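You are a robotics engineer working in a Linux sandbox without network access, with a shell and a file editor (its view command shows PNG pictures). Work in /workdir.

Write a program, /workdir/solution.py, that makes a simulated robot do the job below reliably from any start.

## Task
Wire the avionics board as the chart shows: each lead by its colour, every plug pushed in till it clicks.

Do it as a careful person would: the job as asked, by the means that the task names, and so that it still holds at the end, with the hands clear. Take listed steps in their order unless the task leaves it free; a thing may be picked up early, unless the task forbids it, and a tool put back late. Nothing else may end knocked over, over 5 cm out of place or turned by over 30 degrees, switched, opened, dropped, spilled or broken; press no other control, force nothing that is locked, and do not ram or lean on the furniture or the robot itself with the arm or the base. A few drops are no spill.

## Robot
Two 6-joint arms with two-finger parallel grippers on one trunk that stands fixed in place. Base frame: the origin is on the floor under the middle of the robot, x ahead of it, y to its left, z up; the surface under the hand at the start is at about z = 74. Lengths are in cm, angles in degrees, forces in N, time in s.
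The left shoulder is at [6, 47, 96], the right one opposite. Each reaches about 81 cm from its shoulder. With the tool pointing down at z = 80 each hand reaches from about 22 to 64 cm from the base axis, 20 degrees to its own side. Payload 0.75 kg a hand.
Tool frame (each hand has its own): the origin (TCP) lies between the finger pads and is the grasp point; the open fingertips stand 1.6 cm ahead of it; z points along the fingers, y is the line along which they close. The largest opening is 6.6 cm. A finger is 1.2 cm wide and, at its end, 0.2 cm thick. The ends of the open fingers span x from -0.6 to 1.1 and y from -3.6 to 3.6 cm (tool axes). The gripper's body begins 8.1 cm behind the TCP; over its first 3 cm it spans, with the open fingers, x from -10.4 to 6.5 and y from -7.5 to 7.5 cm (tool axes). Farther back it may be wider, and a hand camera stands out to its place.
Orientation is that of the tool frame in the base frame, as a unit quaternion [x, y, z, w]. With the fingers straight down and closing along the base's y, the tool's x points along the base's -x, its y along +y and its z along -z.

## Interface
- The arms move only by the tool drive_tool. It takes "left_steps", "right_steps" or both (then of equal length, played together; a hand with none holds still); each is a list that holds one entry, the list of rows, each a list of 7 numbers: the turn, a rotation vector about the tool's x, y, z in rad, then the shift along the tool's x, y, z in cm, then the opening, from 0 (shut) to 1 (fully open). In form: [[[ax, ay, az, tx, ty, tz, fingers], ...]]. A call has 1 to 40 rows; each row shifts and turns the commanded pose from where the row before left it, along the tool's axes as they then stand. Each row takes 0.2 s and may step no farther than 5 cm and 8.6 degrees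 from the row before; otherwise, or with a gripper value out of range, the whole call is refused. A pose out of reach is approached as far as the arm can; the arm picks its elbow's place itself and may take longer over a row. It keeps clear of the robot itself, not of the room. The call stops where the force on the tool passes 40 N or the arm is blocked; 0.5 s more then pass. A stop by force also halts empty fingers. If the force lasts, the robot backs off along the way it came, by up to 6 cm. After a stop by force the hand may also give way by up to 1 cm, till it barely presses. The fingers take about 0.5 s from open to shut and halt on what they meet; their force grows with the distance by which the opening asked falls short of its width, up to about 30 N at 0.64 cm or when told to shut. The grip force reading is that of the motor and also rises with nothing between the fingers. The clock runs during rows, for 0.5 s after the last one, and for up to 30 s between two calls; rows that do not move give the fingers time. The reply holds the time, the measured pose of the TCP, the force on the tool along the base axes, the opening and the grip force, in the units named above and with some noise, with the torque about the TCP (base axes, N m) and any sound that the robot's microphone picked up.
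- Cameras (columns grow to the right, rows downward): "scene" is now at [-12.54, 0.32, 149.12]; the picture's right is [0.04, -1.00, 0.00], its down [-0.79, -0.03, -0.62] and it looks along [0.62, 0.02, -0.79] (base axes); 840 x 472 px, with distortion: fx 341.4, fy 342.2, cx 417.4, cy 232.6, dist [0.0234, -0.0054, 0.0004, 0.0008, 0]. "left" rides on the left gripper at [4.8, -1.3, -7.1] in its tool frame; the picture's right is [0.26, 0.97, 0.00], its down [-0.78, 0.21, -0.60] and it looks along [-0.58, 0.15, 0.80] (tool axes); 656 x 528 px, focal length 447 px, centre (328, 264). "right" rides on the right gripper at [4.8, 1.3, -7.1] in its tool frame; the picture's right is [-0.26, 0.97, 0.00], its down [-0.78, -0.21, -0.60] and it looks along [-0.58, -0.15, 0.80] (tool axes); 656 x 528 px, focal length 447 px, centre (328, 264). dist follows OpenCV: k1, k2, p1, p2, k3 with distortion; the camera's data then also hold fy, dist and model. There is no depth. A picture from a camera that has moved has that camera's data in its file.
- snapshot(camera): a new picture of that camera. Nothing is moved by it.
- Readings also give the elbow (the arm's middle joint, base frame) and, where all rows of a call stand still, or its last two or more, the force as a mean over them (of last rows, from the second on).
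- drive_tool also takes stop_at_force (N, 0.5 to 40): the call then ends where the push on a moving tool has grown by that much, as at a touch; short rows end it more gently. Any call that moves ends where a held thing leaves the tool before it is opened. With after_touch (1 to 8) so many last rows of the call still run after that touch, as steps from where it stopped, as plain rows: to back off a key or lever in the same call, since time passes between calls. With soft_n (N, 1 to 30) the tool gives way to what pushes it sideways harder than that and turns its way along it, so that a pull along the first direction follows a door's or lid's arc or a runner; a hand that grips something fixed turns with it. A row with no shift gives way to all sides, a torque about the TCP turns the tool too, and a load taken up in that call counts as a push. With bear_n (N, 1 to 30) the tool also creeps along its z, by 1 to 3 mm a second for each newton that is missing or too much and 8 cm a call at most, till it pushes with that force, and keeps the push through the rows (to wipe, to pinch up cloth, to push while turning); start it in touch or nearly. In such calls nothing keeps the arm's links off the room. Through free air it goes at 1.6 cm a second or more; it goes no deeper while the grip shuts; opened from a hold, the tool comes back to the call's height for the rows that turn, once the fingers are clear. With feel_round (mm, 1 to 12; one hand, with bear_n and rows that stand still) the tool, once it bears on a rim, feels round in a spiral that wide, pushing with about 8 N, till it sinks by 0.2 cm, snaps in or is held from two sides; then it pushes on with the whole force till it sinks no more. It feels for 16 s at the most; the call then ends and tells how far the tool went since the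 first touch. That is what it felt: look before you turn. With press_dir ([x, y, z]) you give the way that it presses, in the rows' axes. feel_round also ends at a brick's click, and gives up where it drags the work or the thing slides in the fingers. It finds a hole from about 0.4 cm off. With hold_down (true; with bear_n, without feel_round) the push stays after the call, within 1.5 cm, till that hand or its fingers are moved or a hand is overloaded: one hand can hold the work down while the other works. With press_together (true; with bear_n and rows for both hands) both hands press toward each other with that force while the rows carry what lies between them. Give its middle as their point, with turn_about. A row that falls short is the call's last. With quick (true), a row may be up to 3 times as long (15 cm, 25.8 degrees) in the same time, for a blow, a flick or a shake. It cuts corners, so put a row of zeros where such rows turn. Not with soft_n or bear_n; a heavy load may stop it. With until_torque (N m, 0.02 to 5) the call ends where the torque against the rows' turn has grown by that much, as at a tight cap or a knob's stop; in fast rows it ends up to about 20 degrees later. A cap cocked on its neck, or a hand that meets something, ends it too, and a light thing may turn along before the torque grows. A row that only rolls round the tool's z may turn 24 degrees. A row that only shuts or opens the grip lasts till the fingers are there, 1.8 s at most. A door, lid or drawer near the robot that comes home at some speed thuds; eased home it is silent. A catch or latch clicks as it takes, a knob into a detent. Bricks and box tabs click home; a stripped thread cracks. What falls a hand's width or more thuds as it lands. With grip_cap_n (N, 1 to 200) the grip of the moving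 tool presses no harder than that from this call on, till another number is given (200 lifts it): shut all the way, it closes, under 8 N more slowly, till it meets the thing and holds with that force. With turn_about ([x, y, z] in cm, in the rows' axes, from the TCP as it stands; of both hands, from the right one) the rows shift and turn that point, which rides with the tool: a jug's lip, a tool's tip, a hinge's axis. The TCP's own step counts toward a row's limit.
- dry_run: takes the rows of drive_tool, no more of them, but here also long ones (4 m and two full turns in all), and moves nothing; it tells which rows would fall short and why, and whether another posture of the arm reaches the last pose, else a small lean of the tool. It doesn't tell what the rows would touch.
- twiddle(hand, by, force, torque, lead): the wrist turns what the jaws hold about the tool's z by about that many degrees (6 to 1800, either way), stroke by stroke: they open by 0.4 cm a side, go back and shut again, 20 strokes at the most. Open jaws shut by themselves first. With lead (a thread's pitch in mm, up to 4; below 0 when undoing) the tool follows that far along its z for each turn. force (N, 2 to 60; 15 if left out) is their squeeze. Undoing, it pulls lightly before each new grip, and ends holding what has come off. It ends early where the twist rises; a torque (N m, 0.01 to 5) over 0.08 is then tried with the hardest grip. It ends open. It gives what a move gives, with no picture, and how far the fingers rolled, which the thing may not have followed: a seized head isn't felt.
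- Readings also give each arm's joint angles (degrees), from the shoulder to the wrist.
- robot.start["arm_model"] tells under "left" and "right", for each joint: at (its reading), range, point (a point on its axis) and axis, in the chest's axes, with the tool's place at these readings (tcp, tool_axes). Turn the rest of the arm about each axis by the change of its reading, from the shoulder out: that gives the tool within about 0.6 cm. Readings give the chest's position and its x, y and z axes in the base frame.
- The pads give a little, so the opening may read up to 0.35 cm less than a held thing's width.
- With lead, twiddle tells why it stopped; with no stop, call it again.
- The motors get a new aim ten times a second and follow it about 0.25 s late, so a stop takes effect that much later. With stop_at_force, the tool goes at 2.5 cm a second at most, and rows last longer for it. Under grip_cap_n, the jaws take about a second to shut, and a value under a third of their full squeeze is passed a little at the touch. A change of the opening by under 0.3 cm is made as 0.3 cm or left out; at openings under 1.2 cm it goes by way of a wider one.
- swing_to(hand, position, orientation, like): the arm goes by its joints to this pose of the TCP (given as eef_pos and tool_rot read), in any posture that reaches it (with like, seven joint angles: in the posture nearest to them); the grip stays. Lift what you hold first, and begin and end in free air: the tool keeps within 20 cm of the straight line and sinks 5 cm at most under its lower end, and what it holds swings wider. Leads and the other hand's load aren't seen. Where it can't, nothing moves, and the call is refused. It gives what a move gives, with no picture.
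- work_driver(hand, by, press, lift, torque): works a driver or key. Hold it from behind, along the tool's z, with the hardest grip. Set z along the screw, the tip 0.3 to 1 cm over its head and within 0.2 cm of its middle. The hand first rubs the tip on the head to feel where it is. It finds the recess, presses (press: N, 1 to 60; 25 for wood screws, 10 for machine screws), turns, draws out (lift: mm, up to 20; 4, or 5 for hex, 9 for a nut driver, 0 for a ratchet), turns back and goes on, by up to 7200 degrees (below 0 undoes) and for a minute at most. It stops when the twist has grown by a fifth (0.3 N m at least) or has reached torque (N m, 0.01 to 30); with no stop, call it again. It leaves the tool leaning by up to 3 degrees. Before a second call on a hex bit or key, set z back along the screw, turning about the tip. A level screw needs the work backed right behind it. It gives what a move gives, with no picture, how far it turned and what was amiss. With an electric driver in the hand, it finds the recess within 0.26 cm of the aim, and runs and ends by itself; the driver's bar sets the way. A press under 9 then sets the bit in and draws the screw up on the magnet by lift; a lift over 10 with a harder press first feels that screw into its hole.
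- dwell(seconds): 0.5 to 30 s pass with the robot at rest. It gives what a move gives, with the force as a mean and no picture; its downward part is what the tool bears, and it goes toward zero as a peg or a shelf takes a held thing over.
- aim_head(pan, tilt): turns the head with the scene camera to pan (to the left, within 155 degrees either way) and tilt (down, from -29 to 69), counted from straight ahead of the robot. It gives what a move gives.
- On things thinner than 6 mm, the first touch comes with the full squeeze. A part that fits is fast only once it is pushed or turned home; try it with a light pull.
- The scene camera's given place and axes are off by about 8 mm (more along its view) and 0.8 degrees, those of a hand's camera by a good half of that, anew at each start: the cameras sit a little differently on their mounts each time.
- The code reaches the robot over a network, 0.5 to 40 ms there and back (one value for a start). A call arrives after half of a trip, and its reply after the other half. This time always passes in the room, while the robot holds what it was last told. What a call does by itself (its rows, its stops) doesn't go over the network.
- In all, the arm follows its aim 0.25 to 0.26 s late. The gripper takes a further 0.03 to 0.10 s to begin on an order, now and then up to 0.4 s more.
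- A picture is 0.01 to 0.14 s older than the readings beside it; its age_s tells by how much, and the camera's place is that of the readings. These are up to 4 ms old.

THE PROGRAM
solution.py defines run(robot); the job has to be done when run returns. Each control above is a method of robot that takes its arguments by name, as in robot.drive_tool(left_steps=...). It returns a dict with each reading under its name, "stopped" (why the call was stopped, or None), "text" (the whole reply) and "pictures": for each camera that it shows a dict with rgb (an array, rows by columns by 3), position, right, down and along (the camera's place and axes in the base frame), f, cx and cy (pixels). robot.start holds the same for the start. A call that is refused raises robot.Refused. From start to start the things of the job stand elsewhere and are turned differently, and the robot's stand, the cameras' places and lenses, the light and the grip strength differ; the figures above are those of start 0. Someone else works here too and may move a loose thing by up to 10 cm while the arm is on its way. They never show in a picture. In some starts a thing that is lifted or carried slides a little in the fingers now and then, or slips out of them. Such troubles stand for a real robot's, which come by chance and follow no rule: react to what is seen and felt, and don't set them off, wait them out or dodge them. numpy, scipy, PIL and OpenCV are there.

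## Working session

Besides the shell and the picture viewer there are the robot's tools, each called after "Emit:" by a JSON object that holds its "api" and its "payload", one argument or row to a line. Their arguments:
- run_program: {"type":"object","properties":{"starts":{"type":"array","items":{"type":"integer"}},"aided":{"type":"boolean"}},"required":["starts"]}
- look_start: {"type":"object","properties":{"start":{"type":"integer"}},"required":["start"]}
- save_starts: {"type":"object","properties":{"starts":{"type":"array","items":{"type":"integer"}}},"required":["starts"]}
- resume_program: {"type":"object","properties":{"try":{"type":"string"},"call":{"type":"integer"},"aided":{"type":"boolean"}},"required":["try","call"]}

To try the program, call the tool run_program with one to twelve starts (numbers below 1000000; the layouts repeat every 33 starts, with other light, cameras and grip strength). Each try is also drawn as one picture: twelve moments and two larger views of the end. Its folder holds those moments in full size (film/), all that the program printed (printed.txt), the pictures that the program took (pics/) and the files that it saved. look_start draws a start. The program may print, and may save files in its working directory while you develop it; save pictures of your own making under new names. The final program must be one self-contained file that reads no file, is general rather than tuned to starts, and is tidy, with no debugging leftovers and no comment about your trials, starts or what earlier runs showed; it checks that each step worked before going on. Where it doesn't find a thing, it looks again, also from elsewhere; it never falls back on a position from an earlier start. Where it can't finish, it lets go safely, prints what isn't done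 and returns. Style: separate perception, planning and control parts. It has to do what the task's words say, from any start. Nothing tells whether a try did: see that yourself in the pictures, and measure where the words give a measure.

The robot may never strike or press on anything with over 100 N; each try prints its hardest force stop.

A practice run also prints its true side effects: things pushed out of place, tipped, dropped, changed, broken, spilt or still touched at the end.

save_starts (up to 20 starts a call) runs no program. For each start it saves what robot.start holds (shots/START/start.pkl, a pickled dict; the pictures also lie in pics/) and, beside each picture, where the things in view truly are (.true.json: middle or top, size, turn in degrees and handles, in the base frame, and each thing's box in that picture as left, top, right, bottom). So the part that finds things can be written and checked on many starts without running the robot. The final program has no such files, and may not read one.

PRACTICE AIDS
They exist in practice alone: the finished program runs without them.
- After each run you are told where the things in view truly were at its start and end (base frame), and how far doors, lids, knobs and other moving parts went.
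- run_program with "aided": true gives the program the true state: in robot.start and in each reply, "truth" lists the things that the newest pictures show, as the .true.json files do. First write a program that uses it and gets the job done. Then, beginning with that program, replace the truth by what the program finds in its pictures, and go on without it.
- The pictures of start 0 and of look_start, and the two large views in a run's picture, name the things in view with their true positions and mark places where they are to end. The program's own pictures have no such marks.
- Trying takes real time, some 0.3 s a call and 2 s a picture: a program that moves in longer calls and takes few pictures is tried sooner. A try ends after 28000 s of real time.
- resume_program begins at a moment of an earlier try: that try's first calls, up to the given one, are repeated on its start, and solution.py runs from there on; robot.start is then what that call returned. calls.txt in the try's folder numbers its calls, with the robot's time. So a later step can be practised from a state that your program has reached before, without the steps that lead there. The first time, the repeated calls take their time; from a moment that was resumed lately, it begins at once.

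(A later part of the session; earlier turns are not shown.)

```bash
cd /workdir && cat src/d_plugs.py src/e_board.py
```

```text
# =============================================================================
# Perception: plugs
# =============================================================================

def likeness(rgb, colour):
    """How like a lead's colour each pixel is, 0 to 1."""
    red, green, blue = rgb[..., 0], rgb[..., 1], rgb[..., 2]
    value = np.maximum(np.maximum(red, green), blue)
    chroma = value - np.minimum(np.minimum(red, green), blue)
    saturation = chroma / (value + 6)
    if colour == "white":
        return ramp(saturation, 0.26, 0.16) * np.interp(value, (38, 62, 130), (0, 0.65, 1))
    if colour == "black":
        return ramp(value, 85, 55) * ramp(chroma, 20, 11)
    hue, tolerance, least = HUES[colour]
    turn = np.degrees(np.arctan2((green - blue) * 0.866, red - (green + blue) / 2)) - hue
    return ramp(np.abs((turn + 180) % 360 - 180), 1.4 * tolerance, 0.7 * tolerance) * ramp(saturation, least - 0.08, least + 0.04)


def edge_rating(inner, outer, contrast=1.0):
    """How well an edge suits a lead, from the likeness on its two sides."""
    return np.maximum(ramp(inner - outer, 0.1, 0.6), 0.55 * inner * contrast)


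@dataclass
class Sighting:
    """A plug's pose, with the covariance of a twist of it and a mark from 0 to 1 for how well it was seen."""
    pose: np.ndarray
    covariance: np.ndarray
    mark: float = 0.0

    @property
    def middle(self):
        return carry(self.pose, MIDDLE)


class EdgeMaps:
    """For each of 16 directions, where a shrunk picture has the edge of something in a lead's colour."""
    PAD = 64

    def __init__(self, picture, colour, scale):
        self.scale = scale
        rgb = cv2.resize(picture.rgb, None, fx=scale, fy=scale, interpolation=cv2.INTER_AREA)
        hidden = cv2.resize(picture.hidden, rgb.shape[1::-1], interpolation=cv2.INTER_NEAREST) > 0
        like = likeness(rgb, colour).astype(np.float32)
        self.size = np.array(like.shape[::-1])
        self.inside, self.edges = self.padded(like, hidden, 0.6), []
        for turn in np.arange(16) * np.pi / 8:
            moves = [np.float32([[1, 0, d * np.cos(turn)], [0, 1, d * np.sin(turn)]]) for d in (1.5, -1.5)]
            (like_in, like_out), (rgb_in, rgb_out) = (
                [cv2.warpAffine(image, move, like.shape[::-1], borderMode=cv2.BORDER_REPLICATE) for move in moves]
                for image in (like, rgb))
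            contrast = ramp(np.abs(rgb_in - rgb_out).sum(2), 12, 45)
            self.edges.append(self.padded(cv2.dilate(edge_rating(like_in, like_out, contrast) * contrast, None), hidden, 0.35))

    def padded(self, image, hidden, neutral):
        return np.pad(np.where(hidden, neutral, image).astype(np.float32), self.PAD, constant_values=neutral)

    def scores(self, picture, plug, T, low, high):
        """How well a plug that looks as at T fits with its middle at each pixel from low to high."""
        middle = picture.pixels(carry(T, MIDDLE))
        points, normals, part = outline(picture, plug.parts, T, 60)
        points, normals = points[part < 2], normals[part < 2]
        directions = np.rint(np.arctan2(normals[:, 1], normals[:, 0]) * 8 / np.pi).astype(int) % 16
        core = [MIDDLE + 0.6 * (point - MIDDLE) for point in points[::3]]

        def mean(images, places):
            total = np.zeros((high - low)[::-1], np.float32)
            for image, pixel in zip(images, picture.pixels(carry(T, places))):
                x, y = low + self.PAD + np.clip(np.rint((pixel - middle) * self.scale).astype(int), -self.PAD, self.PAD)
                total += image[y:y + total.shape[0], x:x + total.shape[1]]
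            return total / len(places)

        return mean([self.edges[k] for k in directions], points) * mean([self.inside] * len(core), core)


def search_plug(picture, lead, guesses, radius, count=3):
    """Rough poses (camera frame) where the picture shows a plug like one of the guesses, within radius of the first.

    For each of the best places it gives the few most likely turns.
    """
    middle = carry(guesses[0], MIDDLE)
    if middle[2] < 4:
        return []
    density = picture.focal / middle[2]
    maps = EdgeMaps(picture, lead.colour, min(1.0, 13 / density))
    centre, reach = picture.pixels(middle) * maps.scale, radius * density * maps.scale
    low, high = (np.clip(centre + d, 0, maps.size).astype(int) for d in (-reach, reach + 1))
    if (high <= low).any():
        return []
    scores = np.array([maps.scores(picture, lead.plug, T, low, high) for T in guesses])
    turns, span, found = np.array([T[:3, :3].ravel() for T in guesses]), int(0.7 * density * maps.scale), []
    best = scores.max(0)
    for _ in range(count):
        if best.max() < 0.2:
            break
        place = np.array(np.unravel_index(best.argmax(), best.shape))
        (top, left), (bottom, right) = np.maximum(place - span, 0), place + span + 1
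        near, least = scores[:, top:bottom, left:right].copy(), 0.7 * best.max()
        for _ in range(3):
            if near.max() < least:
                break
            k, y, x = np.unravel_index(near.argmax(), near.shape)
            was, pixel = carry(guesses[k], MIDDLE), (low + [left + x, top + y] + 0.5) / maps.scale - 0.5
            found.append(shifted(guesses[k], np.r_[(pixel - picture.centre) / picture.focal, 1] * was[2] - was))
            near[turns @ turns[k] > 1 + 2 * np.cos(0.4)] = 0
        cv2.circle(best, (int(place[1]), int(place[0])), 2 * span, 0, -1)
    return found


def cord_evidence(picture, lead, T):
    """How clearly a cord of the lead's colour leaves a plug at T in the camera's frame, 0 to 1."""
    end, middle = carry(T, [CORD_END, MIDDLE])
    density, origin = picture.focal / end[2], picture.pixels(end) @ [1, 1j]
    ways = np.exp(1j * (np.angle(origin - picture.pixels(middle) @ [1, 1j]) + np.radians(np.arange(-60, 61, 6))))
    spots = [origin + density * ways[:, None] * (np.linspace(0.3, 1.8, 8) + 1j * aside) for aside in (0, 0.42, -0.42)]
    grids = [np.stack([spot.real, spot.imag], -1) for spot in spots]
    cord, *sides = (sample(picture.rgb, grid) for grid in grids)
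    contrast = np.min([np.linalg.norm(cord - side, axis=2) for side in sides], 0)
    evidence = np.sqrt(likeness(cord, lead.colour)) * ramp(contrast, 6, 20)
    return np.where(picture.shows(grids[0]), evidence, 0.5).mean(1).max()


def fit_plug(picture, lead, prior, covariance, start):
    """Sighting in the camera's frame that comes of fitting the plug's outline from a rough pose."""
    def belongs(inner, outer, part):
        metal = 0.5 * ramp(np.ptp(inner, axis=-1) / (inner.max(-1) + 6), 0.4, 0.25)
        return np.where(part == 2, metal, edge_rating(likeness(inner, lead.colour), likeness(outer, lead.colour)))

    density = picture.focal / carry(start, MIDDLE)[2]
    reaches = [max(3, round(density * size)) for size in (0.25, 0.15, 0.08)]
    T, covariance, support = fit_outline(picture, lead.plug.parts, prior, covariance, belongs, reaches, start,
                                         depth=int(np.clip(0.15 * density, 2, 7)))
    core = picture.pixels(carry(T, MIDDLE + 0.6 * (lead.plug.parts[0] - MIDDLE)))
    core = core[picture.shows(core)]
    filled = likeness(lookup(picture.rgb, core), lead.colour).mean() if len(core) > 3 else 0.0
    mark = np.r_[support, cord_evidence(picture, lead, T)] @ [0.5, 0.22, 0.08, 0.2] * ramp(filled, 0.2, 0.7)
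    return Sighting(T, covariance, float(mark))


def turned_about_middle(T, rotvec):
    return T @ pose(None, MIDDLE) @ pose(rotation(rotvec)) @ pose(None, -MIDDLE)


def likely_poses(T, covariance):
    """Poses in the camera's frame that cover the looks which a plug may have, T first."""
    def steps(variance, step, most):
        count = min(most, int(2.2 * np.sqrt(variance) / step + 0.5))
        return step * np.array(sorted(range(-count, count + 1), key=abs))

    middle = carry(T, MIDDLE)
    sight = T[:3, :3].T @ unit(middle)
    level, crosswise, turning = unit(sight * [1, 1, 0]), unit(np.cross(sight, UP)), covariance[3:, 3:]
    return [shifted(nudged(turned_about_middle(T, level * turn + crosswise * lean), np.r_[0, 0, 0, UP * roll]), middle * np.expm1(far))
            for far in steps(sight @ covariance[:3, :3] @ sight / (middle @ middle), 0.12, 2)
            for turn in steps(level @ turning @ level, 0.17, 4)
            for lean in steps(crosswise @ turning @ crosswise, 0.45, 2)
            for roll in steps(turning[2, 2], 0.5, 3)]


def find_plug(picture, lead, expected, widenings=(), least=0.45):
    """The best sighting of a plug near where it is expected, or None. The search is widened till the plug shows clearly."""
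    prior, best = inverse(picture.pose) @ expected.pose, (least, None)
    for stage, widening in enumerate((0, *widenings)):
        covariance = expected.covariance + widening
        radius = 0.5 + 3 * np.sqrt(np.diag(covariance)[:3].max())
        free = np.r_[1, 1, 1, 1, 1, not lead.plug.round]
        for start in search_plug(picture, lead, likely_poses(prior, covariance * np.outer(free, free)), radius):
            seen = fit_plug(picture, lead, prior, covariance, start)
            miss = twist_between(prior, seen.pose)
            best = max(best, (seen.mark - 0.008 * miss @ np.linalg.solve(covariance, miss) - 0.05 * stage, seen), key=first)
        if best[0] > 0.82:
            break
    return best[1] and Sighting(picture.pose @ best[1].pose, best[1].covariance, best[1].mark)


def lying_pose(middle, direction, on_edge):
    """Pose of a plug that lies level, flat or on its narrow side."""
    direction = unit(direction * [1, 1, 0])
    return pose(frame_along(direction, UP if on_edge else np.cross(direction, UP)), middle) @ pose(None, -MIDDLE)


def lies_on_edge(plug, T):
    return not plug.round and abs(T[2, 1]) > 0.7


def resting_place(picture, pixel, height, board):
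    """Where a point is that shows at a pixel and lies at a height over a module, the plate or the table."""
    for depth in (0, PLATE_DEPTH, SOCKET_HEIGHT):
        place = picture.on_level(pixel, board[2, 3] - depth + height)
        if floor_depth(board, place) <= depth:
            return place


def lying_plugs(picture, lead, board):
    """All sightings of a lead's plugs that lie about, best first."""
    plug, to_camera = lead.plug, inverse(picture.pose)
    centre = picture.on_level(picture.centre, board[2, 3] - PLATE_DEPTH)
    guesses = [to_camera @ lying_pose(centre, heading(a), on_edge) for on_edge in {False, not plug.round} for a in range(0, 360, 10)]
    fits, found = [], []
    for T in search_plug(picture, lead, guesses, 60, 8):
        rough = picture.pose @ T
        on_edge = lies_on_edge(plug, rough)
        middle = resting_place(picture, picture.pixels(carry(T, MIDDLE)), (plug.width if on_edge else plug.thickness) / 2, board)
        T = to_camera @ lying_pose(middle, rough[:3, 2], on_edge)
        seen = fit_plug(picture, lead, T, lying_doubt(on_edge, 0.4, 1, 10, 4), T)
        fits.append(Sighting(picture.pose @ seen.pose, seen.covariance, seen.mark - 0.04 * on_edge))
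    for seen in sorted(fits, key=lambda sighting: -sighting.mark):
        if seen.mark > 0.62 and all(np.linalg.norm(seen.middle - other.middle) > 3 for other in found):
            found.append(seen)
    return found


def lying_doubt(on_edge, height, place, turn_deg, lean_deg):
    if on_edge:
        return spread((place, height, place), (lean_deg, turn_deg, lean_deg))
    return spread((height, place, place), (turn_deg, lean_deg, lean_deg))


def clutter(picture, lead, sighting):
    """How much of other leads lies where the fingers would come down beside a plug, 0 to 1."""
    along = unit(sighting.pose[:3, 2] * [1, 1, 0])
    offsets = np.linspace(0.1, 1.1, 9) + lead.plug.width / 2
    points = [sighting.middle - 0.4 * UP + a * along + b * np.cross(along, UP)
              for a in np.linspace(-1.2, 1.2, 7) for b in np.r_[offsets, -offsets]]
    pixels = picture.project(points)
    colours = lookup(picture.rgb, pixels)
    others = np.max([likeness(colours, other.colour) for other in CHART if other is not lead], 0)
    return min(1.0, 8 * np.mean((others > 0.5) & picture.shows(pixels)))

# =============================================================================
# Perception: the board, the fingers, and the arms' calibration
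# =============================================================================

def top_view(picture, z, corner, size, step):
    """The picture laid onto a level plane; rows run along x and columns along y from the corner."""
    x, y = np.meshgrid(*(c + step * np.arange(s / step) for c, s in zip(corner, size)), indexing="ij")
    return sample(picture.rgb, picture.project(np.stack([x, y, np.full_like(x, z)], -1)))


def locate_board(picture, table_z):
    """The board's x, y and turn in a picture from afar, or None."""
    corner, step = np.array([10.0, -60.0]), 0.25
    view = top_view(picture, table_z + SOCKET_HEIGHT, corner, (70, 110), step).mean(2)
    half = np.array(PLATE_HALF) + 1
    x, y = np.meshgrid(*(np.arange(-h, h + 0.01, step) for h in half), indexing="ij")
    best = (0.5, None)
    for turn in np.radians(np.arange(-16, 16.1, 2)):
        along, across = x * np.cos(turn) + y * np.sin(turn), y * np.cos(turn) - x * np.sin(turn)
        tops = sum((abs(along - middle[0]) < size[0]) & (abs(across - middle[1]) < size[1]) for middle, size, _ in MODULES)
        match = cv2.matchTemplate(view, tops.astype(np.float32), cv2.TM_CCOEFF_NORMED)
        if match.max() > best[0]:
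            best = (match.max(), np.r_[corner + half + step * np.array(np.unravel_index(match.argmax(), match.shape)), turn])
    return best[1]


def locate_table(picture, table_z):
    """The y of the mat's right edge, where the wall stands."""
    red, green, blue = np.moveaxis(top_view(picture, table_z, (35, -90), (30, 60), 0.5), 2, 0)
    mat = np.flatnonzero(np.mean((green > 1.18 * red) & (green > blue), 0) > 0.2)
    return -90 + 0.5 * mat[0] if len(mat) else -60.0


def dark_spots(picture):
    """Pixels of the middles of dark, compact spots on light ground."""
    grey = picture.rgb.mean(2)
    ground = cv2.morphologyEx(grey, cv2.MORPH_CLOSE, cv2.getStructuringElement(cv2.MORPH_RECT, (33, 33)))
    count, labels, stats, middles = cv2.connectedComponentsWithStats(((grey < 0.62 * ground) & (ground > 85)).astype(np.uint8))
    spots = []
    for i in range(1, count):
        x, y, width, height, area = stats[i]
        if 9 < area < 2000 and picture.shows(np.array([[x, y], [x + width - 1, y + height - 1]]), 0).all():
            inside = np.argwhere(labels[y:y + height, x:x + width] == i)
            narrow, wide = np.linalg.eigvalsh(np.cov(inside.T) + np.eye(2) / 12)
            if area > 0.9 * 4 * np.pi * np.sqrt(narrow * wide) and narrow > max(0.9, 0.03 * wide):
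                spots.append(middles[i])
    return np.reshape(spots, (-1, 2))


def find_mouth(picture, plug, expected):
    """The pixel of a socket's middle in a picture from near by, or None. The mouth is glossy, so only its outline counts."""
    def unlike_top(colours):
        light = colours.sum(-1, keepdims=True) + 10
        return 6 * np.linalg.norm(colours / light - top / (top.sum() + 10), axis=-1) + 0.6 * abs(np.log(light[..., 0] / top.sum()))

    def belongs(inner, outer, _):
        return ramp(unlike_top(outer), 0.4, 0.22) * ramp(unlike_top(inner) - unlike_top(outer), 0, 0.12)

    prior, best = inverse(picture.pose) @ expected, (0.62, None)
    grid = np.array([(x, y, 0) for x in np.linspace(-0.75, 0.75, 7) for y in np.linspace(-0.75, 0.75, 7)])
    top = np.median(lookup(picture.rgb, picture.pixels(carry(prior, 1.5 * grid))), 0)
    for shift in sorted(grid, key=np.linalg.norm):
        T, _, support = fit_outline(picture, [plug.mouth], prior, spread((0.5, 0.5, 0.03), (0.1, 0.1, 0.7)), belongs, (8, 5, 3),
                                    prior @ pose(None, shift), depth=4)
        best = max(best, (support[0] - 0.2 * np.linalg.norm((T - prior)[:3, 3]), picture.pixels(T[:3, 3])), key=first)
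        if best[0] > 0.85:
            break
    return best[1]


def match_pattern(expected, spots, radius, tolerance):
    """Index pairs of expected pixels and spots that agree under one shift, small turn and small change of scale."""
    pattern, spots = expected @ [1, 1j], spots @ [1, 1j]
    changes = [scale * np.exp(1j * turn) for scale in (1, 0.94, 1.06) for turn in (0, -0.04, 0.04, -0.08, 0.08)]
    best, best_distances = 0, np.full((len(pattern), 1), np.inf)
    for i, j in np.argwhere(abs(pattern[:, None] - spots) < radius):
        for change in changes if radius > 4 * tolerance else [1]:
            distances = abs(((pattern - pattern[i]) * change + spots[j])[:, None] - spots)
            score = np.exp(-(distances.min(1) / tolerance) ** 2).sum() - 0.5 * abs(pattern[i] - spots[j]) / radius
            if score > best:
                best, best_distances = score, distances
    paired = np.flatnonzero(best_distances.min(1) < 1.3 * tolerance)
    return paired, best_distances.argmin(1)[paired]


def colour_gains(picture, board):
    """Gains for red, green and blue that give the modules' tops their own colours; None if too few show."""
    ratios = []
    for middle, size, colour in MODULES:
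        pixels = picture.project(carry(board, [(middle[0] + size[0] * x, middle[1] + size[1] * y, 0)
                                               for x in np.linspace(-0.7, 0.7, 5) for y in np.linspace(-0.7, 0.7, 5)]))
        seen = lookup(picture.rgb, pixels[picture.shows(pixels)])
        if len(seen) > 12 and np.median(seen, 0).max() < 250:
            ratio = colour / np.median(seen, 0)
            ratios.append(ratio / ratio.mean())
    return np.median(ratios, 0) if len(ratios) > 2 else None


def hide_fingers(picture, mount, gap):
    """Marks the pixels that a hand's own fingers cover."""
    for part in finger_parts(gap) + finger_parts(gap, 1):
        corners = np.clip(picture.pixels(carry(inverse(mount), part)), -2e4, 2e4)
        cv2.fillConvexPoly(picture.hidden, cv2.convexHull(corners.astype(np.int32)), 1)
    picture.hidden = cv2.dilate(picture.hidden, np.ones((7, 7), np.uint8))


def fit_fingers(picture, mount, gap):
    """The camera's pose on the tool and its covariance, from the fingertips' outline; None if they aren't clear."""
    def belongs(inner, outer, _):
        return ramp(inner.max(-1), 115, 80) * ramp(outer.mean(-1) - inner.mean(-1), 5, 25)

    def near_tip(points):
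        return carry(mount, points)[:, 2] > -1.3

    parts, best = [carry(inverse(mount), part) for part in finger_parts(gap)], (0.7, None)
    starts = product((0, -0.45, 0.45, -0.9, 0.9), (0, -0.45, 0.45, -0.9, 0.9), (0, -0.7, 0.7, -1.4, 1.4))
    for start in sorted(starts, key=lambda shift: np.linalg.norm(np.divide(shift, (1, 1, 1.6)))):
        T, covariance, support = fit_outline(picture, parts, np.eye(4), spread((0.4, 0.4, 0.7), 0.5), belongs,
                                             (30, 20, 12, 7, 4), pose(None, start), near_tip)
        if support.min() > best[0]:
            best = (support.min(), (mount @ inverse(T), covariance))
        if best[0] > 0.85:
            break
    return best[1]


class Calibration:
    """Kalman estimate of the board's pose and of how each hand truly lies beside its motors' readings.

    For each arm it holds the joints' offsets, their give under the arm's weight, a twist of the camera's
    mount, and a twist of the tool that holds only near the posture of the last look.
    """
    BOARD = slice(0, 4)
    BOARD_DOUBT = np.diag([2.5, 2.5, 0.3, np.radians(3)]) ** 2
    LOCAL_DOUBT = spread(0.12, 0.25)
    LOCAL_RANGE = np.radians(25)
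    LEVERS = np.array([50, 45, 25, 8, 8, 3.0])

    def __init__(self, chains, mounts):
        self.chains, self.mounts = chains, dict(mounts)
        self.last_look = {side: np.zeros(6) for side in SIDES}
        self.state, self.covariance = np.zeros(52), np.zeros((52, 52))
        for side in SIDES:
            offsets, give, mount, local = self.blocks(side)
            self.covariance[offsets, offsets] = np.diag(np.radians([1, 1, 1.2, 2.5, 2.5, 2.5]) ** 2)
            self.covariance[give, give] = np.diag(np.radians([0, 0.6, 0.6, 0.6, 0.6, 0.3]) ** 2)
            self.covariance[mount, mount], self.covariance[local, local] = spread(0.4, 0.5), self.LOCAL_DOUBT

    @staticmethod
    def blocks(side):
        first = 4 + 24 * SIDES.index(side)
        return [slice(first + 6 * k, first + 6 * k + 6) for k in range(4)]

    def restart(self, block, value, covariance):
        self.state[block], self.covariance[block], self.covariance[:, block] = value, 0, 0
        self.covariance[block, block] = covariance

    def place_board(self, x, y, z, turn):
        self.restart(self.BOARD, (x, y, z, turn), self.BOARD_DOUBT)

    def place_camera(self, side, mount, covariance):
        self.mounts[side] = mount
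        self.restart(self.blocks(side)[2], 0, covariance + spread(0.03, 0.05))

    def board(self, state=None):
        x, y, z, turn = (self.state if state is None else state)[self.BOARD]
        return pose(rotation(UP * turn), (x, y, z))

    def socket(self, name):
        return carry(self.board(), [*SOCKETS[name], 0])

    def mount(self, side, state=None):
        return nudged(self.mounts[side], (self.state if state is None else state)[self.blocks(side)[2]])

    def nearness(self, side, q):
        return np.exp(-np.sum(((q - self.last_look[side]) / self.LOCAL_RANGE) ** 2))

    def tool(self, side, q, state=None):
        """The tool's true pose at these readings."""
        offsets, give, _, local = ((self.state if state is None else state)[block] for block in self.blocks(side))
        T, points, axes = self.chains[side].links(q)
        load = np.cross(axes, carry(T, [-1.5, 0, -12]) - points)[:, 2] / self.LEVERS
        return nudged(self.chains[side].forward(q + offsets + give * load), local * self.nearness(side, q))

    def camera(self, side, q, state=None):
        return self.tool(side, q, state) @ self.mount(side, state)

    def readings_for(self, side, goal, q):
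        """The readings near q that put the tool truly at the goal."""
        chain = self.chains[side]
        for _ in range(3):
            q = chain.solve(goal @ inverse(self.tool(side, q)) @ chain.forward(q), q)
        return q

    def observe(self, side, q, picture, names, least):
        """Corrects the estimate by the named sockets in a picture, if enough of them show. Gives their number."""
        local, keep = self.blocks(side)[3], np.ones(len(self.state))
        keep[local] = self.nearness(side, q)
        self.state, self.covariance = self.state * keep, self.covariance * np.outer(keep, keep)
        self.covariance[local, local] += (1 - keep[local][0] ** 2) * self.LOCAL_DOUBT
        self.last_look[side] = q
        holes, spots = np.array([[*SOCKETS[name], 0] for name in names]).reshape(-1, 3), dark_spots(picture)

        def predict(state):
            seen = carry(inverse(self.camera(side, q, state)) @ self.board(state), holes)
            return picture.pixels(seen), seen[:, 2]

        def linearise(state):
            pixels, depths = predict(state)
            slopes = np.zeros((*pixels.shape, len(state)))
            for k in np.r_[self.BOARD, self.blocks(side)[0].start:local.stop]:
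                slopes[..., k] = (predict(state + 1e-4 * (np.arange(len(state)) == k))[0] - pixels) / 1e-4
            return pixels, slopes, depths

        state, covariance, paired = self.state, self.covariance, []
        for _ in range(3):
            pixels, slopes, depths = linearise(state)
            near = np.flatnonzero((depths > 4) & (abs(pixels - picture.centre) < picture.size / 2 + 60).all(1))
            if len(near) < least or len(spots) < least:
                return 0
            doubt = np.sqrt(np.median(np.einsum("pdk,kl,pdl->p", slopes[near], covariance, slopes[near])))
            tolerance = np.clip(0.3 * doubt + 3, 4, 12)
            paired, partners = match_pattern(pixels[near], spots, 3 * doubt + 5, tolerance)
            if len(paired) < least:
                return 0
            H = slopes[near[paired]].reshape(-1, len(state))
            misses = (spots[partners] - pixels[near[paired]]).ravel() + H @ (state - self.state)
            gain = self.covariance @ H.T @ np.linalg.inv(H @ self.covariance @ H.T + 1.2 ** 2 * np.eye(len(H)))
            state, covariance = self.state + gain @ misses, self.covariance - gain @ H @ self.covariance
        self.state, self.covariance = state, (covariance + covariance.T) / 2
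        picture.pose = self.camera(side, q)
        return len(paired)
```

```bash
cd /workdir && cat src/f_planning.py src/g_control.py
```

```text
# =============================================================================
# Planning: where the hands may be, and how they get there
# =============================================================================

PINCH = np.array([0.2, 0, 0.9])
PLUG_GRIP = np.array([0, 0, -1.5])
CORD_GRIP = CORD_END - [0, 0, 2.5]
SLANT, CORD_SLANT = 50, 75
TIP_BALLS = 12


def grip_pose(point, slant, across=False):
    """A plug's pose in the tool's frame, pinched at a point, with its pin slanting from the fingers towards the camera."""
    axes = rotation([0, np.radians(slant), 0]) @ rotation([0, 0, np.pi / 2 * across])
    return pose(axes, PINCH) @ pose(None, -point)


def upright(place, azimuth):
    """Pose of a plug that points down, with its width across the azimuth."""
    return pose(tool_axes(azimuth, 0), place)


def hanging_from(cord_end, direction, length):
    """Where the middle of a plug comes to rest on a length of cord that leaves its hold in a direction."""
    bend = angle_between(direction, -UP) / 180
    aside = unit(direction * [1, 1, 0]) * 4.1 * bend ** 2
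    return cord_end + aside - UP * (length - 4.2 * bend ** 2 + MIDDLE[2] - CORD_END[2])


@dataclass
class Stance:
    """A hand's true pose with the arm's joint angles, the balls that it fills, and how awkward it is."""
    side: str
    tool: np.ndarray
    q: np.ndarray
    balls: np.ndarray
    cost: float


def cheapest(options, key=first):
    """The option of the least cost, or None if none is possible."""
    best = min(options, key=key, default=None)
    return None if best is None or key(best) == np.inf else best


def best_stance(stances):
    return cheapest(stances, lambda stance: stance.cost)


def gap_between(balls, others):
    if not len(others):
        return np.inf
    apart = np.linalg.norm(balls[:, None, :3] - others[None, :, :3], axis=2)
    return (apart - balls[:, 3:] - others[:, 3]).min()


def crowding(gap, least, plenty):
    """Cost of a clearance: none from plenty on, and endless under the least."""
    return np.inf if gap < least else 10 * max(0.0, (plenty - gap) / (plenty - least)) ** 2


class Planner:
    """Knows what stands in the room, and rates poses and ways of the hands.

    Up to whim is added to each cost at random, so that a step that has failed is next tried in another way.
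    """
    STAND = ((-20, 0, 70), (40, 70, 15))

    def __init__(self, calibration, wall_y):
        self.calibration, self.chains, self.wall_y = calibration, calibration.chains, wall_y
        self.seated = {}
        self.whim, self.dice = 0.0, np.random.default_rng(0)
        depth = SOCKET_HEIGHT / 2
        modules = [((*middle, -depth), (*size, depth)) for middle, size, _ in MODULES]
        others = [((0, 0, -SOCKET_HEIGHT), (*PLATE_HALF, SOCKET_HEIGHT - PLATE_DEPTH)),
                  ((10.3, 0, 0), (1.2, PLATE_HALF[1], 4.2)), ((29, 0, 0), (10, 24, 30)), ((0, 0, -SOCKET_HEIGHT - 50), (200, 200, 50))]
        self.boxes = np.array(modules + others)

    @property
    def table_z(self):
        return self.calibration.board()[2, 3] - SOCKET_HEIGHT

    def free_sockets(self):
        return [name for name in SOCKETS if name not in self.seated]

    def plug_balls(self, seated):
        """The plugs in these sockets with the first bit of their cords."""
        return np.array([(*self.calibration.socket(name) + height * UP, radius) for name, plug in seated.items()
                         for height, radius in ((0.9, plug.width / 2), (2.0, plug.width / 2), (3.1, 0.35), (4.0, 0.1))]).reshape(-1, 4)

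    def room_gap(self, balls):
        """Least clearance between the balls and what is fixed in the room."""
        def to_boxes(points, boxes):
            beyond = np.abs(points[:, None] - boxes[:, 0]) - boxes[:, 1]
            return (np.linalg.norm(np.maximum(beyond, 0), axis=2) + np.minimum(beyond.max(2), 0)).min(1)

        on_board = to_boxes(carry(inverse(self.calibration.board()), balls[:, :3]), self.boxes)
        nearest = np.minimum.reduce([on_board, to_boxes(balls[:, :3], np.array([self.STAND])), balls[:, 1] - self.wall_y - 1.5])
        return (nearest - balls[:, 3]).min()

    def balls(self, side, tool, q, gap):
        local = gripper_balls(side, gap)
        points = self.chains[side].links(q)[1]
        forearm = [(*points[4] + share * (points[2] - points[4]), 3.5) for share in (0.17, 0.34, 0.5, 0.75, 1)]
        return np.vstack([np.column_stack([carry(tool, local[:, :3]), local[:, 3]]), forearm])

    @staticmethod
    def strain(q):
        """Cost of a posture that nears a joint's stop, the straight elbow or the straight wrist."""
        _, shoulder, elbow, twist, bend, roll = np.degrees(q)
        return (crowding(shoulder, -28, -10) + crowding(-shoulder, -65, -56) + crowding(elbow, 30, 52)
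                + crowding(-elbow, -165, -145) + crowding(-abs(twist), -160, -110) + crowding(bend, 12, 28)
                + crowding(-bend, -120, -108) + crowding(-abs(roll), -167, -145))

    def stance(self, side, tool, gap, others=(), seated=None):
        """Rates a hand's pose among the room, the seated plugs and other stances; the fingertips may touch the room."""
        q = self.chains[side].posture(tool)
        cost = np.inf if q is None else self.strain(q)
        if cost == np.inf:
            return Stance(side, tool, q, np.zeros((0, 4)), cost)
        balls = self.balls(side, tool, q, gap)
        cost += crowding(self.room_gap(balls[TIP_BALLS:]), 0.1, 1.5)
        cost += crowding(gap_between(balls, self.plug_balls(self.seated if seated is None else seated)), -0.4, 1.2)
        cost += max((crowding(gap_between(balls, other.balls), 1.5, 5) for other in others), default=0)
        return Stance(side, tool, q, balls, cost + self.whim * self.dice.random())

    def route(self, starts, goals, gaps, tether, detours):
        """Legs that take the hands from their readings to the goals' with room to spare, or None.

        A leg is a goal for each hand that moves and the height of its arch. tether(tools) tells by how much
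        the lead in hand would be overstretched. The detours are readings to go by if no direct way is free.
        """
        plugs = self.plug_balls(self.seated)

        def room(postures):
            tools = {side: self.calibration.tool(side, postures[side]) for side in SIDES}
            balls = {side: self.balls(side, tools[side], postures[side], gaps[side]) for side in SIDES}
            fixed = min(min(self.room_gap(balls[side]), gap_between(balls[side], plugs)) for side in goals)
            return np.array([fixed, gap_between(*balls.values()), -tether(tools)])

        def shortfall(postures, legs, bearable):
            postures, worst = dict(postures), 0.0
            for ends, lift in legs:
                shares = np.linspace(0, 1, 16)[1:]
                paths = {side: self.chains[side].between(postures[side], ends[side], shares, lift) for side in ends}
                for k in range(len(shares)):
                    postures.update({side: path[k] for side, path in paths.items()})
                    worst = max(worst, (wanted - room(postures)).max())
                    if worst >= bearable:
                        return worst
            return worst

        def direct(postures, ends, bearable):
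            orders = [[ends]] + [[{side: ends[side]} for side in order] for order in permutations(ends) if len(ends) > 1]
            best = (bearable, None)
            for lift, order in product((0, 4, 8, 14), orders):
                legs = [(part, lift) for part in order]
                best = min(best, (shortfall(postures, legs, best[0]), legs), key=first)
                if best[0] <= 0:
                    break
            return best

        wanted = np.minimum.reduce([[2.5, 3.0, 0.0], room(starts), room({**starts, **goals})]) - 0.3
        best = direct(starts, goals, 1.2)
        for via in detours:
            if best[0] < 0.5:
                break
            there = direct(starts, via, best[0])
            onward = direct({**starts, **via}, goals, best[0]) if there[1] else there
            if onward[1]:
                best = (max(there[0], onward[0]), there[1] + onward[1])
        return best[1]

# =============================================================================
# Control: the arms and the cameras
# =============================================================================

class Setback(Exception):
    """A step didn't work out; the job takes stock and tries again."""


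class Arm:
    """One arm's readings, and the lag by which friction and load keep each joint behind its command."""
    LAG_BACK = np.radians([-0.14, -1.1, -0.33, -0.25, -0.27, -0.13])
    LAG_FORTH = np.radians([0.21, 0.45, 0.33, 0.22, 0.26, 0.26])
    GIVE = np.radians(1 / np.array([6.0, 4.6, 5.5, 1.25, 2.9, 0.25]))

    def __init__(self, side, start):
        self.side = side
        self.chain = Chain(start["arm_model"][side], pose(np.transpose(start["chest axes"]), start["chest position"]))
        self.q = self.commanded = None
        self.driven, self.pressing = np.zeros(6), False
        self.read(start)
        self.opening = 0.0 if self.gap < 2 else min(1.0, self.gap / FULL_GAP)

    def read(self, reply):
        """Takes new readings. In free air they also correct what is believed of the command, which isn't read."""
        self.reported = pose(Rotation.from_quat(reply[self.side + "_tool_rot"]).as_matrix(), reply[self.side + "_eef_pos"])
        before, self.q = self.q, self.chain.solve(self.reported, np.radians(reply[self.side + "_joint angles"])[self.chain.moving])
        self.gap = reply[self.side + "_finger_gap"]
        self.wrench = np.r_[reply[self.side + "_ft_force"], reply[self.side + "_ft_torque"]]
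        if self.commanded is None:
            self.commanded, self.pressing = self.q, False
        elif not self.pressing:
            lag, moved = self.commanded - self.q, np.degrees(abs(self.q - before))
            usual = np.where(self.driven > 0, self.LAG_FORTH, self.LAG_BACK)
            lag += abs(self.driven) * np.interp(moved, (1, 5), (0.6, 1)) * (usual - lag)
            self.commanded = self.q + np.clip(lag, self.LAG_BACK - np.radians(0.4), self.LAG_FORTH + np.radians(0.4))
        self.driven = np.zeros(6)

    def rows_through(self, commands):
        last, rows = self.chain.forward(self.commanded), []
        for command in commands:
            twist = twist_between(last, self.chain.forward(command))
            twist *= min(1.0, 4.9 / max(1e-6, np.linalg.norm(twist[:3])), 0.148 / max(1e-6, np.linalg.norm(twist[3:])))
            rows.append([*map(float, twist[3:]), *map(float, twist[:3]), self.opening])
            last = nudged(last, twist)
        self.commanded = self.chain.solve(last, commands[-1])
        return rows

    def free_rows(self, path):
        """Rows that take the joints through a path in free air, each joint led by its lag."""
        reached, lag, commands = self.q, self.commanded - self.q, []
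        for q in path:
            moves = abs(q - reached) > np.radians(0.08)
            self.driven = np.where(moves, np.sign(q - reached), self.driven)
            lag = np.where(moves, np.where(q > reached, self.LAG_FORTH, self.LAG_BACK), lag)
            reached = np.where(moves, q, reached)
            commands.append(reached + lag)
        return self.rows_through(commands)

    def pressing_rows(self, q, point, force, direction, count):
        """Rows that make a point of the tool press with a force, and with no other, as it moves on in a direction from q."""
        T, J = self.chain.jacobian(q)
        load = self.GIVE * (J.T @ np.r_[force, np.cross(T[:3, :3] @ point, force)]) / 100
        turns = np.linalg.solve(J, np.r_[unit(direction), 0, 0, 0])
        friction = np.interp(np.degrees(turns), (-0.2, 0.2), (0, 1))
        command = q + load + self.LAG_BACK + friction * (self.LAG_FORTH - self.LAG_BACK)
        self.pressing = True
        return self.rows_through(np.linspace(self.commanded, command, count + 1)[1:])

    def relaxing_rows(self, count):
        """Rows that take the push off where the tool now is."""
        return self.rows_through(np.linspace(self.commanded, self.q + (self.LAG_BACK + self.LAG_FORTH) / 2, count + 1)[1:])


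class Hands:
    """Moves both hands in true coordinates and takes pictures."""

    def __init__(self, robot):
        self.robot = robot
        self.arms = {side: Arm(side, robot.start) for side in SIDES}
        self.given_mounts = {side: inverse(arm.reported) @ Picture(robot.start["pictures"][side]).pose for side, arm in self.arms.items()}
        self.calibration = Calibration({side: arm.chain for side, arm in self.arms.items()}, self.given_mounts)
        self.gains = {side: np.ones(3) for side in SIDES}
        self.clicks = 0

    def snapshot(self, camera):
        return self.robot.snapshot(camera=camera)["pictures"][camera]

    def look(self, side):
        """A hand camera's picture. Its given place also tells how far the arm has crept since the last readings."""
        picture, arm = Picture(self.snapshot(side), self.gains[side]), self.arms[side]
        arm.q = arm.chain.solve(picture.pose @ inverse(self.given_mounts[side]), arm.q)
        picture.pose = self.calibration.camera(side, arm.q)
        hide_fingers(picture, self.calibration.mount(side), arm.gap)
        return picture

    def tool(self, side):
        return self.calibration.tool(side, self.arms[side].q)

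    def absorb(self, reply):
        for arm in self.arms.values():
            arm.read(reply)
        self.clicks += "snap" in str(reply.get("heard"))
        return reply

    def drive(self, rows):
        """Plays each hand's rows. A stop makes the measured pose the commanded one."""
        try:
            reply = self.robot.drive_tool(**{side + "_steps": [steps] for side, steps in rows.items()})
        except self.robot.Refused as refusal:
            for side in rows:
                self.arms[side].commanded = self.arms[side].q
            raise Setback(f"a move was refused: {refusal}")
        if reply["stopped"]:
            for side in rows:
                self.arms[side].commanded = None
        return self.absorb(reply)

    def wait(self, seconds):
        self.absorb(self.robot.dwell(seconds=seconds))

    def set_gap(self, side, gap):
        self.arms[side].opening = float(np.clip(gap / FULL_GAP, 0, 1))
        self.drive({side: [[0.0] * 6 + [self.arms[side].opening]]})

    def readings_for(self, side, tool):
        chain = self.arms[side].chain
        q = chain.posture(tool)
        return self.calibration.readings_for(side, tool, self.arms[side].q if q is None else q)

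    def sweep(self, ends, lift=0.0, speed=20.0, smooth=False):
        """Takes the hands to these readings in one go, at a speed in cm a second."""
        count = 1
        for side, end in ends.items():
            arm = self.arms[side]
            path = [arm.q] + arm.chain.between(arm.q, end, np.linspace(0, 1, 9)[1:], lift)
            tools = [arm.chain.forward(q) for q in path]
            twists = np.array([twist_between(a, b) for a, b in zip(tools, tools[1:])])
            pace = max(np.linalg.norm(twists[:, :3], axis=1).max() / (0.2 * speed),
                       np.degrees(np.linalg.norm(twists[:, 3:], axis=1).max()) / 7.5,
                       np.degrees(abs(np.diff(path, axis=0)).max()) / 12)
            count = max(count, int(np.ceil(8 * pace * (1.5 if smooth else 1))))
        shares = np.linspace(0, 1, count + 1)[1:]
        if smooth:
            shares = shares ** 2 * (3 - 2 * shares)
        paths = {side: self.arms[side].chain.between(self.arms[side].q, end, shares, lift) for side, end in ends.items()}
        for done in range(0, count, 40):
            reply = self.drive({side: self.arms[side].free_rows(path[done:done + 40]) for side, path in paths.items()})
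            if reply["stopped"]:
                raise Setback("a move was stopped: " + reply["stopped"])

    def move(self, side, tool, **options):
        self.sweep({side: self.readings_for(side, tool)}, **options)

    def settle(self, side, tool, point, tolerance=0.15, tries=4):
        """Corrects until a point that rides with the tool is where the pose puts it."""
        for _ in range(tries):
            if np.linalg.norm(carry(self.tool(side), point) - carry(tool, point)) < tolerance:
                break
            self.move(side, tool)

    def press(self, side, tool, point, force, slide=(0, 0, 0)):
        """Pushes down (or pulls up) at a point of the tool, with the tool at a true pose that it may have to slide to."""
        direction = 0.15 * np.sign(force[2]) * UP + slide
        reply = self.drive({side: self.arms[side].pressing_rows(self.readings_for(side, tool), point, force, direction, 3)})
        if reply["stopped"]:
            raise Setback("a push was stopped: " + reply["stopped"])

    def relax(self, side):
        arm = self.arms[side]
        if arm.pressing:
            self.drive({side: arm.relaxing_rows(3)})
            arm.pressing = False
```

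```bash
cd /workdir && sed -n 1,340p src/h_skills.py
```

```text
# =============================================================================
# Skills: looking about, taking hold, pushing home
# =============================================================================

@dataclass
class Hold:
    """How a hand has its end of the lead.

    That is the plug's pose in the tool's frame, whether it has only the cord, and by how many degrees the far
    plug turned out to be twisted when it hung free.
    """
    grip: np.ndarray
    by_cord: bool = False
    twist: float = 0.0

    @property
    def across(self):
        return abs(self.grip[1, 0]) > 0.7

    def cord_end(self):
        return PINCH if self.by_cord else carry(self.grip, CORD_END)

    def free_length(self):
        return CORD_LENGTH - (CORD_END[2] - CORD_GRIP[2]) * self.by_cord

    def width(self, plug):
        return CORD_WIDTH if self.by_cord else plug.thickness if self.across else plug.width

    def upright_tool(self, cord_end, azimuth):
        """The tool's pose that has the plug point down, with the cord leaving the hold at a place."""
        axes = upright((0, 0, 0), azimuth) @ inverse(pose(frame_along(self.grip[:3, 2], [0, 1, 0]), self.grip[:3, 3]))
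        return shifted(axes, cord_end - carry(axes, self.cord_end()))


def facing(plug_pose, azimuth):
    """A round plug's pose, rolled to suit a hand that comes along the azimuth."""
    return pose(frame_along(plug_pose[:3, 2], heading(azimuth + 90)), plug_pose[:3, 3])


def flipped(plug_pose):
    return plug_pose @ pose(rotation(np.pi * UP))


class Skills:
    """The single steps of the job. Each checks its own outcome and raises Setback if it failed."""

    def __init__(self, robot):
        self.robot, self.hands = robot, Hands(robot)
        self.calibration, self.arms = self.hands.calibration, self.hands.arms
        self.planner, self.lead, self.holds = None, None, {}

    # ---- getting about

    def stance_now(self, side):
        tool, arm = self.hands.tool(side), self.arms[side]
        return Stance(side, tool, arm.q, self.planner.balls(side, tool, arm.q, arm.gap), 0.0)

    def anchors(self):
        return [self.calibration.socket(name) - CORD_END for name in self.lead.sockets if name in self.planner.seated]

    def overstretch(self, tools):
        if not self.holds:
            return 0
        ends = [carry(tools[side], hold.cord_end()) for side, hold in self.holds.items()] + self.anchors()
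        length = min(hold.free_length() for hold in self.holds.values())
        return max((np.linalg.norm(a - b) - (length - 2) for a, b in permutations(ends, 2)), default=0)

    def detours(self, sides):
        """Readings with the hands above the board, each to its own side."""
        board = self.calibration.board()[:3, 3]
        for height, back, azimuth in product((20, 13), (4, 10), (60, 30)):
            stances = [self.planner.stance(side, pose(tool_axes(-azimuth * OUTWARD[side], 40), board + [-back, 7.5 * OUTWARD[side], height]), 2)
                       for side in sides]
            if all(stance.cost < np.inf for stance in stances):
                yield {stance.side: stance.q for stance in stances}

    def travel(self, tools, **options):
        """Takes hands to true poses by a free way."""
        goals = {side: self.hands.readings_for(side, tool) for side, tool in tools.items()}
        goals = {side: q for side, q in goals.items() if abs(q - self.arms[side].q).max() > np.radians(1.5)}
        if not goals:
            return
        legs = self.planner.route({side: arm.q for side, arm in self.arms.items()}, goals,
                                  {side: arm.gap for side, arm in self.arms.items()}, self.overstretch, self.detours(goals))
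        if legs is None:
            raise Setback("no free way for the " + " and the ".join(goals) + " hand")
        for ends, lift in legs:
            self.hands.sweep(ends, lift, **options)
            self.check_holds()

    @staticmethod
    def rest_pose(side):
        return pose(tool_axes(-25 * OUTWARD[side], 0), (30, 36 * OUTWARD[side], 100))

    def rest(self, *sides):
        self.travel({side: self.rest_pose(side) for side in sides})

    def viewing(self, side, target, axes, distance, dip=0.0):
        """Tool pose from which the camera sees a target at a distance, dip degrees under the picture's middle."""
        spot = carry(self.calibration.mount(side), distance * np.array([0, -np.sin(np.radians(dip)), np.cos(np.radians(dip))]))
        return pose(axes, target - axes @ spot)

    # ---- the board

    def find_board(self):
        for pan, tilt in ((0, 50), (-10, 44), (8, 56)):
            self.hands.absorb(self.robot.aim_head(pan=pan, tilt=tilt))
            picture = Picture(self.hands.snapshot("scene"))
            found = locate_board(picture, USUAL_TABLE_Z)
            if found is not None:
                self.calibration.place_board(found[0], found[1], USUAL_TABLE_Z + SOCKET_HEIGHT, found[2])
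                return locate_table(picture, USUAL_TABLE_Z)
        raise Setback("the board is not to be seen")

    def measure_mount(self, side):
        for turn in (0, 25, -25, 50):
            if turn:
                self.travel({side: self.rest_pose(side) @ pose(rotation(UP * np.radians(turn)))})
            found = fit_fingers(Picture(self.hands.snapshot(side)), self.calibration.mounts[side], self.arms[side].gap)
            if found:
                return self.calibration.place_camera(side, *found)
        raise Setback(f"the {side} camera doesn't show its fingertips")

    def study_board(self, side):
        """Looks at the board from several sides, which calibrates the arm."""
        middle, views, gains = self.calibration.board()[:3, 3], 0, []
        radial = azimuth_of(middle - self.arms[side].chain.shoulder)
        for turn, tilt, distance, dip in ((0, -5, 30, 0), (50, -15, 24, 0), (40, 42, 22, 16), (-35, 42, 22, 16), (-30, 5, 22, 0)):
            axes = tool_axes(radial + turn * OUTWARD[side], tilt)
            stance = best_stance(
                self.planner.stance(side, self.viewing(side, middle + [-back, aside * OUTWARD[side], 0], axes, distance, dip), FULL_GAP)
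                for back in (0, 3) for aside in (2, 6, 10))
            if stance:
                self.travel({side: stance.tool})
                picture = self.hands.look(side)
                if self.calibration.observe(side, self.arms[side].q, picture, self.planner.free_sockets(), 5):
                    views += 1
                    gains.append(colour_gains(picture, self.calibration.board()))
        gains = [g for g in gains if g is not None]
        if views < 3 or not gains:
            raise Setback(f"the {side} camera doesn't show the sockets")
        self.hands.gains[side] = self.hands.gains[side] * np.median(gains, 0)

    def get_ready(self):
        for side in SIDES:
            self.arms[side].opening = 1.0
        self.hands.sweep({side: self.hands.readings_for(side, self.rest_pose(side)) for side in SIDES}, lift=3)
        self.planner = Planner(self.calibration, self.find_board())
        for side in SIDES:
            self.measure_mount(side)
            self.study_board(side)
            self.rest(side)

    # ---- taking a lead from the table

    def survey(self, side, x, aside):
        """A picture from above of a place on the table, aside from the board's middle; None if the arm can't take one."""
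        target = np.array([x, self.calibration.board()[1, 3] + OUTWARD[side] * aside, self.planner.table_z])
        stance = best_stance(
            self.planner.stance(side, self.viewing(side, target, tool_axes(turn * OUTWARD[side], tilt), 36), FULL_GAP)
            for turn in (10, -10, -30) for tilt in (-30, -20, -10, 0, 10))
        if stance is None:
            return None
        self.arms[side].opening = 1.0
        self.travel({side: stance.tool, OTHER[side]: self.rest_pose(OTHER[side])})
        return self.hands.look(side)

    def level_tool(self, plug_pose, grip, floor_z):
        """The tool's pose above a lying plug for a grip, with the fingertips clear of the floor."""
        tool = min((T @ inverse(grip) for T in (plug_pose, flipped(plug_pose))), key=lambda T: T[2, 2])
        return shifted(tool, UP * max(0.0, floor_z + 0.03 - carry(tool, np.vstack(finger_parts(0)))[:, 2].min()))

    def table_grasps(self, side, sighting):
        """Costed ways to take a lying plug: the grip and the tool's pose."""
        plug, on_edge = self.lead.plug, lies_on_edge(self.lead.plug, sighting.pose)
        lying = lying_pose(sighting.middle, sighting.pose[:3, 2], on_edge)
        for slant, extra in ((SLANT, 0), (70, 16), (90, 14), (110, 18)):
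            grip = grip_pose(PLUG_GRIP if slant == SLANT else MIDDLE, slant, on_edge)
            tool = self.level_tool(lying, grip, sighting.middle[2] - (plug.width if on_edge else plug.thickness) / 2)
            cost = extra + sum(self.planner.stance(side, shifted(tool, UP * up), plug.width + 1.3).cost for up in (0, 6)) / 2
            yield cost, shifted(grip, (lying[:3, 3] - (tool @ grip)[:3, 3]) @ tool[:3, :3]), tool

    def take_from_table(self, side, sighting):
        plug, on_edge = self.lead.plug, lies_on_edge(self.lead.plug, sighting.pose)
        on_table = floor_depth(self.calibration.board(), sighting.middle) == SOCKET_HEIGHT
        doubt = lying_doubt(on_edge, 0.25 if on_table else 0.8, 1.2, 8, 3 if on_table else 10)
        for height in (6, 2):
            grasp = cheapest(self.table_grasps(side, sighting))
            if grasp is None:
                raise Setback("the plug lies out of reach")
            self.arms[side].opening = (plug.width + (2.5 if height > 3 else 1.3)) / FULL_GAP
            if height > 3:
                self.travel({side: shifted(grasp[2], UP * height), OTHER[side]: self.rest_pose(OTHER[side])})
            else:
                self.hands.move(side, shifted(grasp[2], UP * height))
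            sighting = find_plug(self.hands.look(side), self.lead, Sighting(sighting.pose, doubt),
                                 [lying_doubt(on_edge, 0.5, 1.2, 16, 10)], 0.6)
            if sighting is None:
                raise Setback("the plug isn't where it was")
            doubt = lying_doubt(on_edge, 0.15, 0.3, 4, 3)
        _, grip, tool = cheapest(self.table_grasps(side, sighting)) or grasp
        self.hands.settle(side, shifted(tool, UP * 1.2), PINCH, 0.2, 2)
        self.hands.move(side, tool, speed=5)
        self.hands.settle(side, tool, PINCH, 0.2, 2)
        self.close_on(side, Hold(inverse(self.hands.tool(side)) @ tool @ grip))
        self.hands.move(side, shifted(self.hands.tool(side), UP * 6), speed=6)
        self.measure_hold(side, self.hands.look(side))

    # ---- what is in hand

    def has_hold(self, side, hold):
        width = hold.width(self.lead.plug)
        return width - (0.33 if hold.by_cord else 0.3) < self.arms[side].gap < width + (0.15 if hold.by_cord else 0.02)

    def forget_lost_holds(self):
        """Gives the hands whose fingers have closed on nothing since they took hold."""
        lost = [side for side, hold in self.holds.items()
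                if self.arms[side].gap < hold.width(self.lead.plug) - (0.33 if hold.by_cord else 0.45)]
        for side in lost:
            del self.holds[side]
        return lost

    def check_holds(self):
        for side in self.forget_lost_holds():
            raise Setback(f"the lead has slipped from the {side} hand")

    def close_on(self, side, hold):
        """Shuts a hand. A flat plug may turn between the fingers as they meet it."""
        hold.grip[1, 3] = 0
        self.hands.set_gap(side, 0)
        for result in (hold, Hold(hold.grip @ pose(rotation(UP * np.pi / 2)), hold.by_cord)):
            if self.has_hold(side, result):
                self.holds[side] = result
                return
        gap = self.arms[side].gap
        self.hands.set_gap(side, self.lead.plug.width + 1.3)
        raise Setback(f"the {side} fingers closed to {gap:.2f} cm")

    def measure_hold(self, side, picture, least=0.55):
        """Updates where the plug sits in the fingers. Tells whether the picture showed it."""
        self.check_holds()
        hold, tool = self.holds[side], self.hands.tool(side)
        square = pose(frame_along(hold.grip[:3, 2] * [1, 0, 1], [0, 1, 0]), hold.grip[:3, 3] * [1, 0, 1])
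        if hold.across:
            square = square @ pose(rotation(UP * np.pi / 2))
        doubts = [spread((0.04, shift, shift), (turn, 1.5, 1.5)) if hold.across else spread((shift, 0.04, shift), (1.5, turn, 1.5))
                  for shift, turn in ((0.25, 4), (0.4, 12), (0.8, 28))]
        seen = find_plug(picture, self.lead, Sighting(tool @ square, doubts[0]), doubts[1:], least)
        if seen:
            hold.grip = inverse(tool) @ seen.pose
        return seen is not None

    @staticmethod
    def drawn_back(tool, share=1.0):
        return shifted(tool, share * (1.5 * UP - 3.5 * tool[:3, 2]))

    def let_go(self, side):
        """Opens a hand and draws it back."""
        hold = self.holds.pop(side)
        self.hands.set_gap(side, hold.width(self.lead.plug) + (2 if hold.by_cord else 0.8))
        self.hands.move(side, self.drawn_back(self.hands.tool(side)), speed=10)

    # ---- from hand to hand

    def free_end(self, tool, hold):
        """Where the far plug should hang from a hand that alone has the lead."""
        plug = tool @ hold.grip
        middle = hanging_from(carry(tool, hold.cord_end()), -plug[:3, 2], hold.free_length())
        return upright(middle + UP * MIDDLE[2], azimuth_of(plug[:3, 1]) - 90 + hold.twist)

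    def hanging_grasps(self, side, plug_pose, grip, others, azimuths):
        """Stances in which a hand would have a hanging plug by this grip."""
        plugs = [facing(plug_pose, a) for a in azimuths] if self.lead.plug.round else [plug_pose, flipped(plug_pose)]
        for plug in plugs:
            tool = plug @ inverse(grip)
            stance = self.planner.stance(side, tool, 4, others)
            if stance.cost < np.inf:
                stance.cost += self.planner.stance(side, self.stand_off(tool, 8), 4, others).cost / 2
            yield stance

    @staticmethod
    def stand_off(tool, distance):
        return shifted(tool, distance * (0.25 * UP - unit(tool[:3, 2] * [1, 1, 0])))

    def passing(self, holder, grip):
        """Tool poses for both hands, with the lead's free end over the board and the other hand on it by this grip."""
        hold, board, taker = self.holds[holder], self.calibration.board()[:3, 3], OTHER[holder]
        options = []
        for back, aside, azimuth in product((4, 9), (-5, 2, 9), range(-20, 101, 20)):
            axes = pose(tool_axes(-azimuth * OUTWARD[holder], 30))
            place = np.array([max(30, board[0] - back), board[1] + aside, board[2] + 15])
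            stance = self.planner.stance(holder, shifted(axes, place - carry(self.free_end(axes, hold), MIDDLE)), 1.2)
            if stance.cost < 15:
                azimuths = -OUTWARD[taker] * np.arange(0, 101, 20)
                grasps = self.hanging_grasps(taker, self.free_end(stance.tool, hold), grip, [stance], azimuths)
                options += [(stance.cost + grasp.cost, stance.tool, grasp.tool) for grasp in grasps]
        best = cheapest(options)
        if best is None:
            raise Setback("no place to pass the lead")
        return best[1:]

    def hoist(self, side, goal):
        """Lifts the lead to the goal's height, as near above where it lies as the arm can."""
        now = self.hands.tool(side)
        back = -(now @ self.holds[side].grip)[:3, 2] * [1, 1, 0]
        options = []
        for ahead, share, tilt in product((0, 8, 16), (0, 0.3, 0.6), (0, 15, 30)):
            place = (1 - share) * (now[:3, 3] + ahead * back) + share * goal[:3, 3]
            tool = pose(tool_axes(azimuth_of(now[:3, 1]) - 90, tilt), (*place[:2], goal[2, 3]))
            options.append((self.planner.stance(side, tool, 1.2).cost + 10 * share - 0.1 * ahead, tool))
        best = cheapest(options)
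        if best:
            self.travel({side: best[1]}, speed=12, smooth=True)

    def pass_free_end(self, holder, wanted):
        """Lets the lead hang from one hand, and takes its free end with the other."""
        taker, hold = OTHER[holder], self.holds[holder]
        for _ in range(3):
            high, low = self.passing(holder, wanted.grip)
            if self.hands.tool(holder)[2, 3] < high[2, 3] - 8:
                self.hoist(holder, high)
            self.travel({holder: high}, speed=20, smooth=True)
            foreseen = self.free_end(self.hands.tool(holder), hold)
            seen = self.spot_hanging(taker, Sighting(foreseen, spread((1.3, 1.3, 0.8), (5, 5, 30))), low)
            if not self.lead.plug.round:
                hold.twist += (azimuth_of(seen.pose[:3, 1]) - azimuth_of(foreseen[:3, 1]) + 90) % 180 - 90
            stance = self.grasp_for(taker, seen, wanted, low, (0, -20, 20))
            if stance and stance.cost < 20:
                return self.take_hanging(taker, seen, wanted, stance.tool)
            self.rest(taker)
        raise Setback("the plug hangs out of reach")

    def grasp_for(self, side, seen, wanted, tool, turns=(0,)):
        """The best stance for taking a hanging plug; a round one from about where this tool pose is."""
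        azimuths = azimuth_of(tool[:3, 2]) + np.array(turns)
        straight = upright(seen.middle + UP * MIDDLE[2], azimuth_of(seen.pose[:3, 1]) - 90)
        options = [replace(stance, cost=stance.cost + 0.3 * angle_between(plug[:3, 2], seen.pose[:3, 2])
                           + 0.03 * angle_between(stance.tool[:3, 2], tool[:3, 2]))
                   for plug in (seen.pose, blend(seen.pose, straight, 0.5))
```

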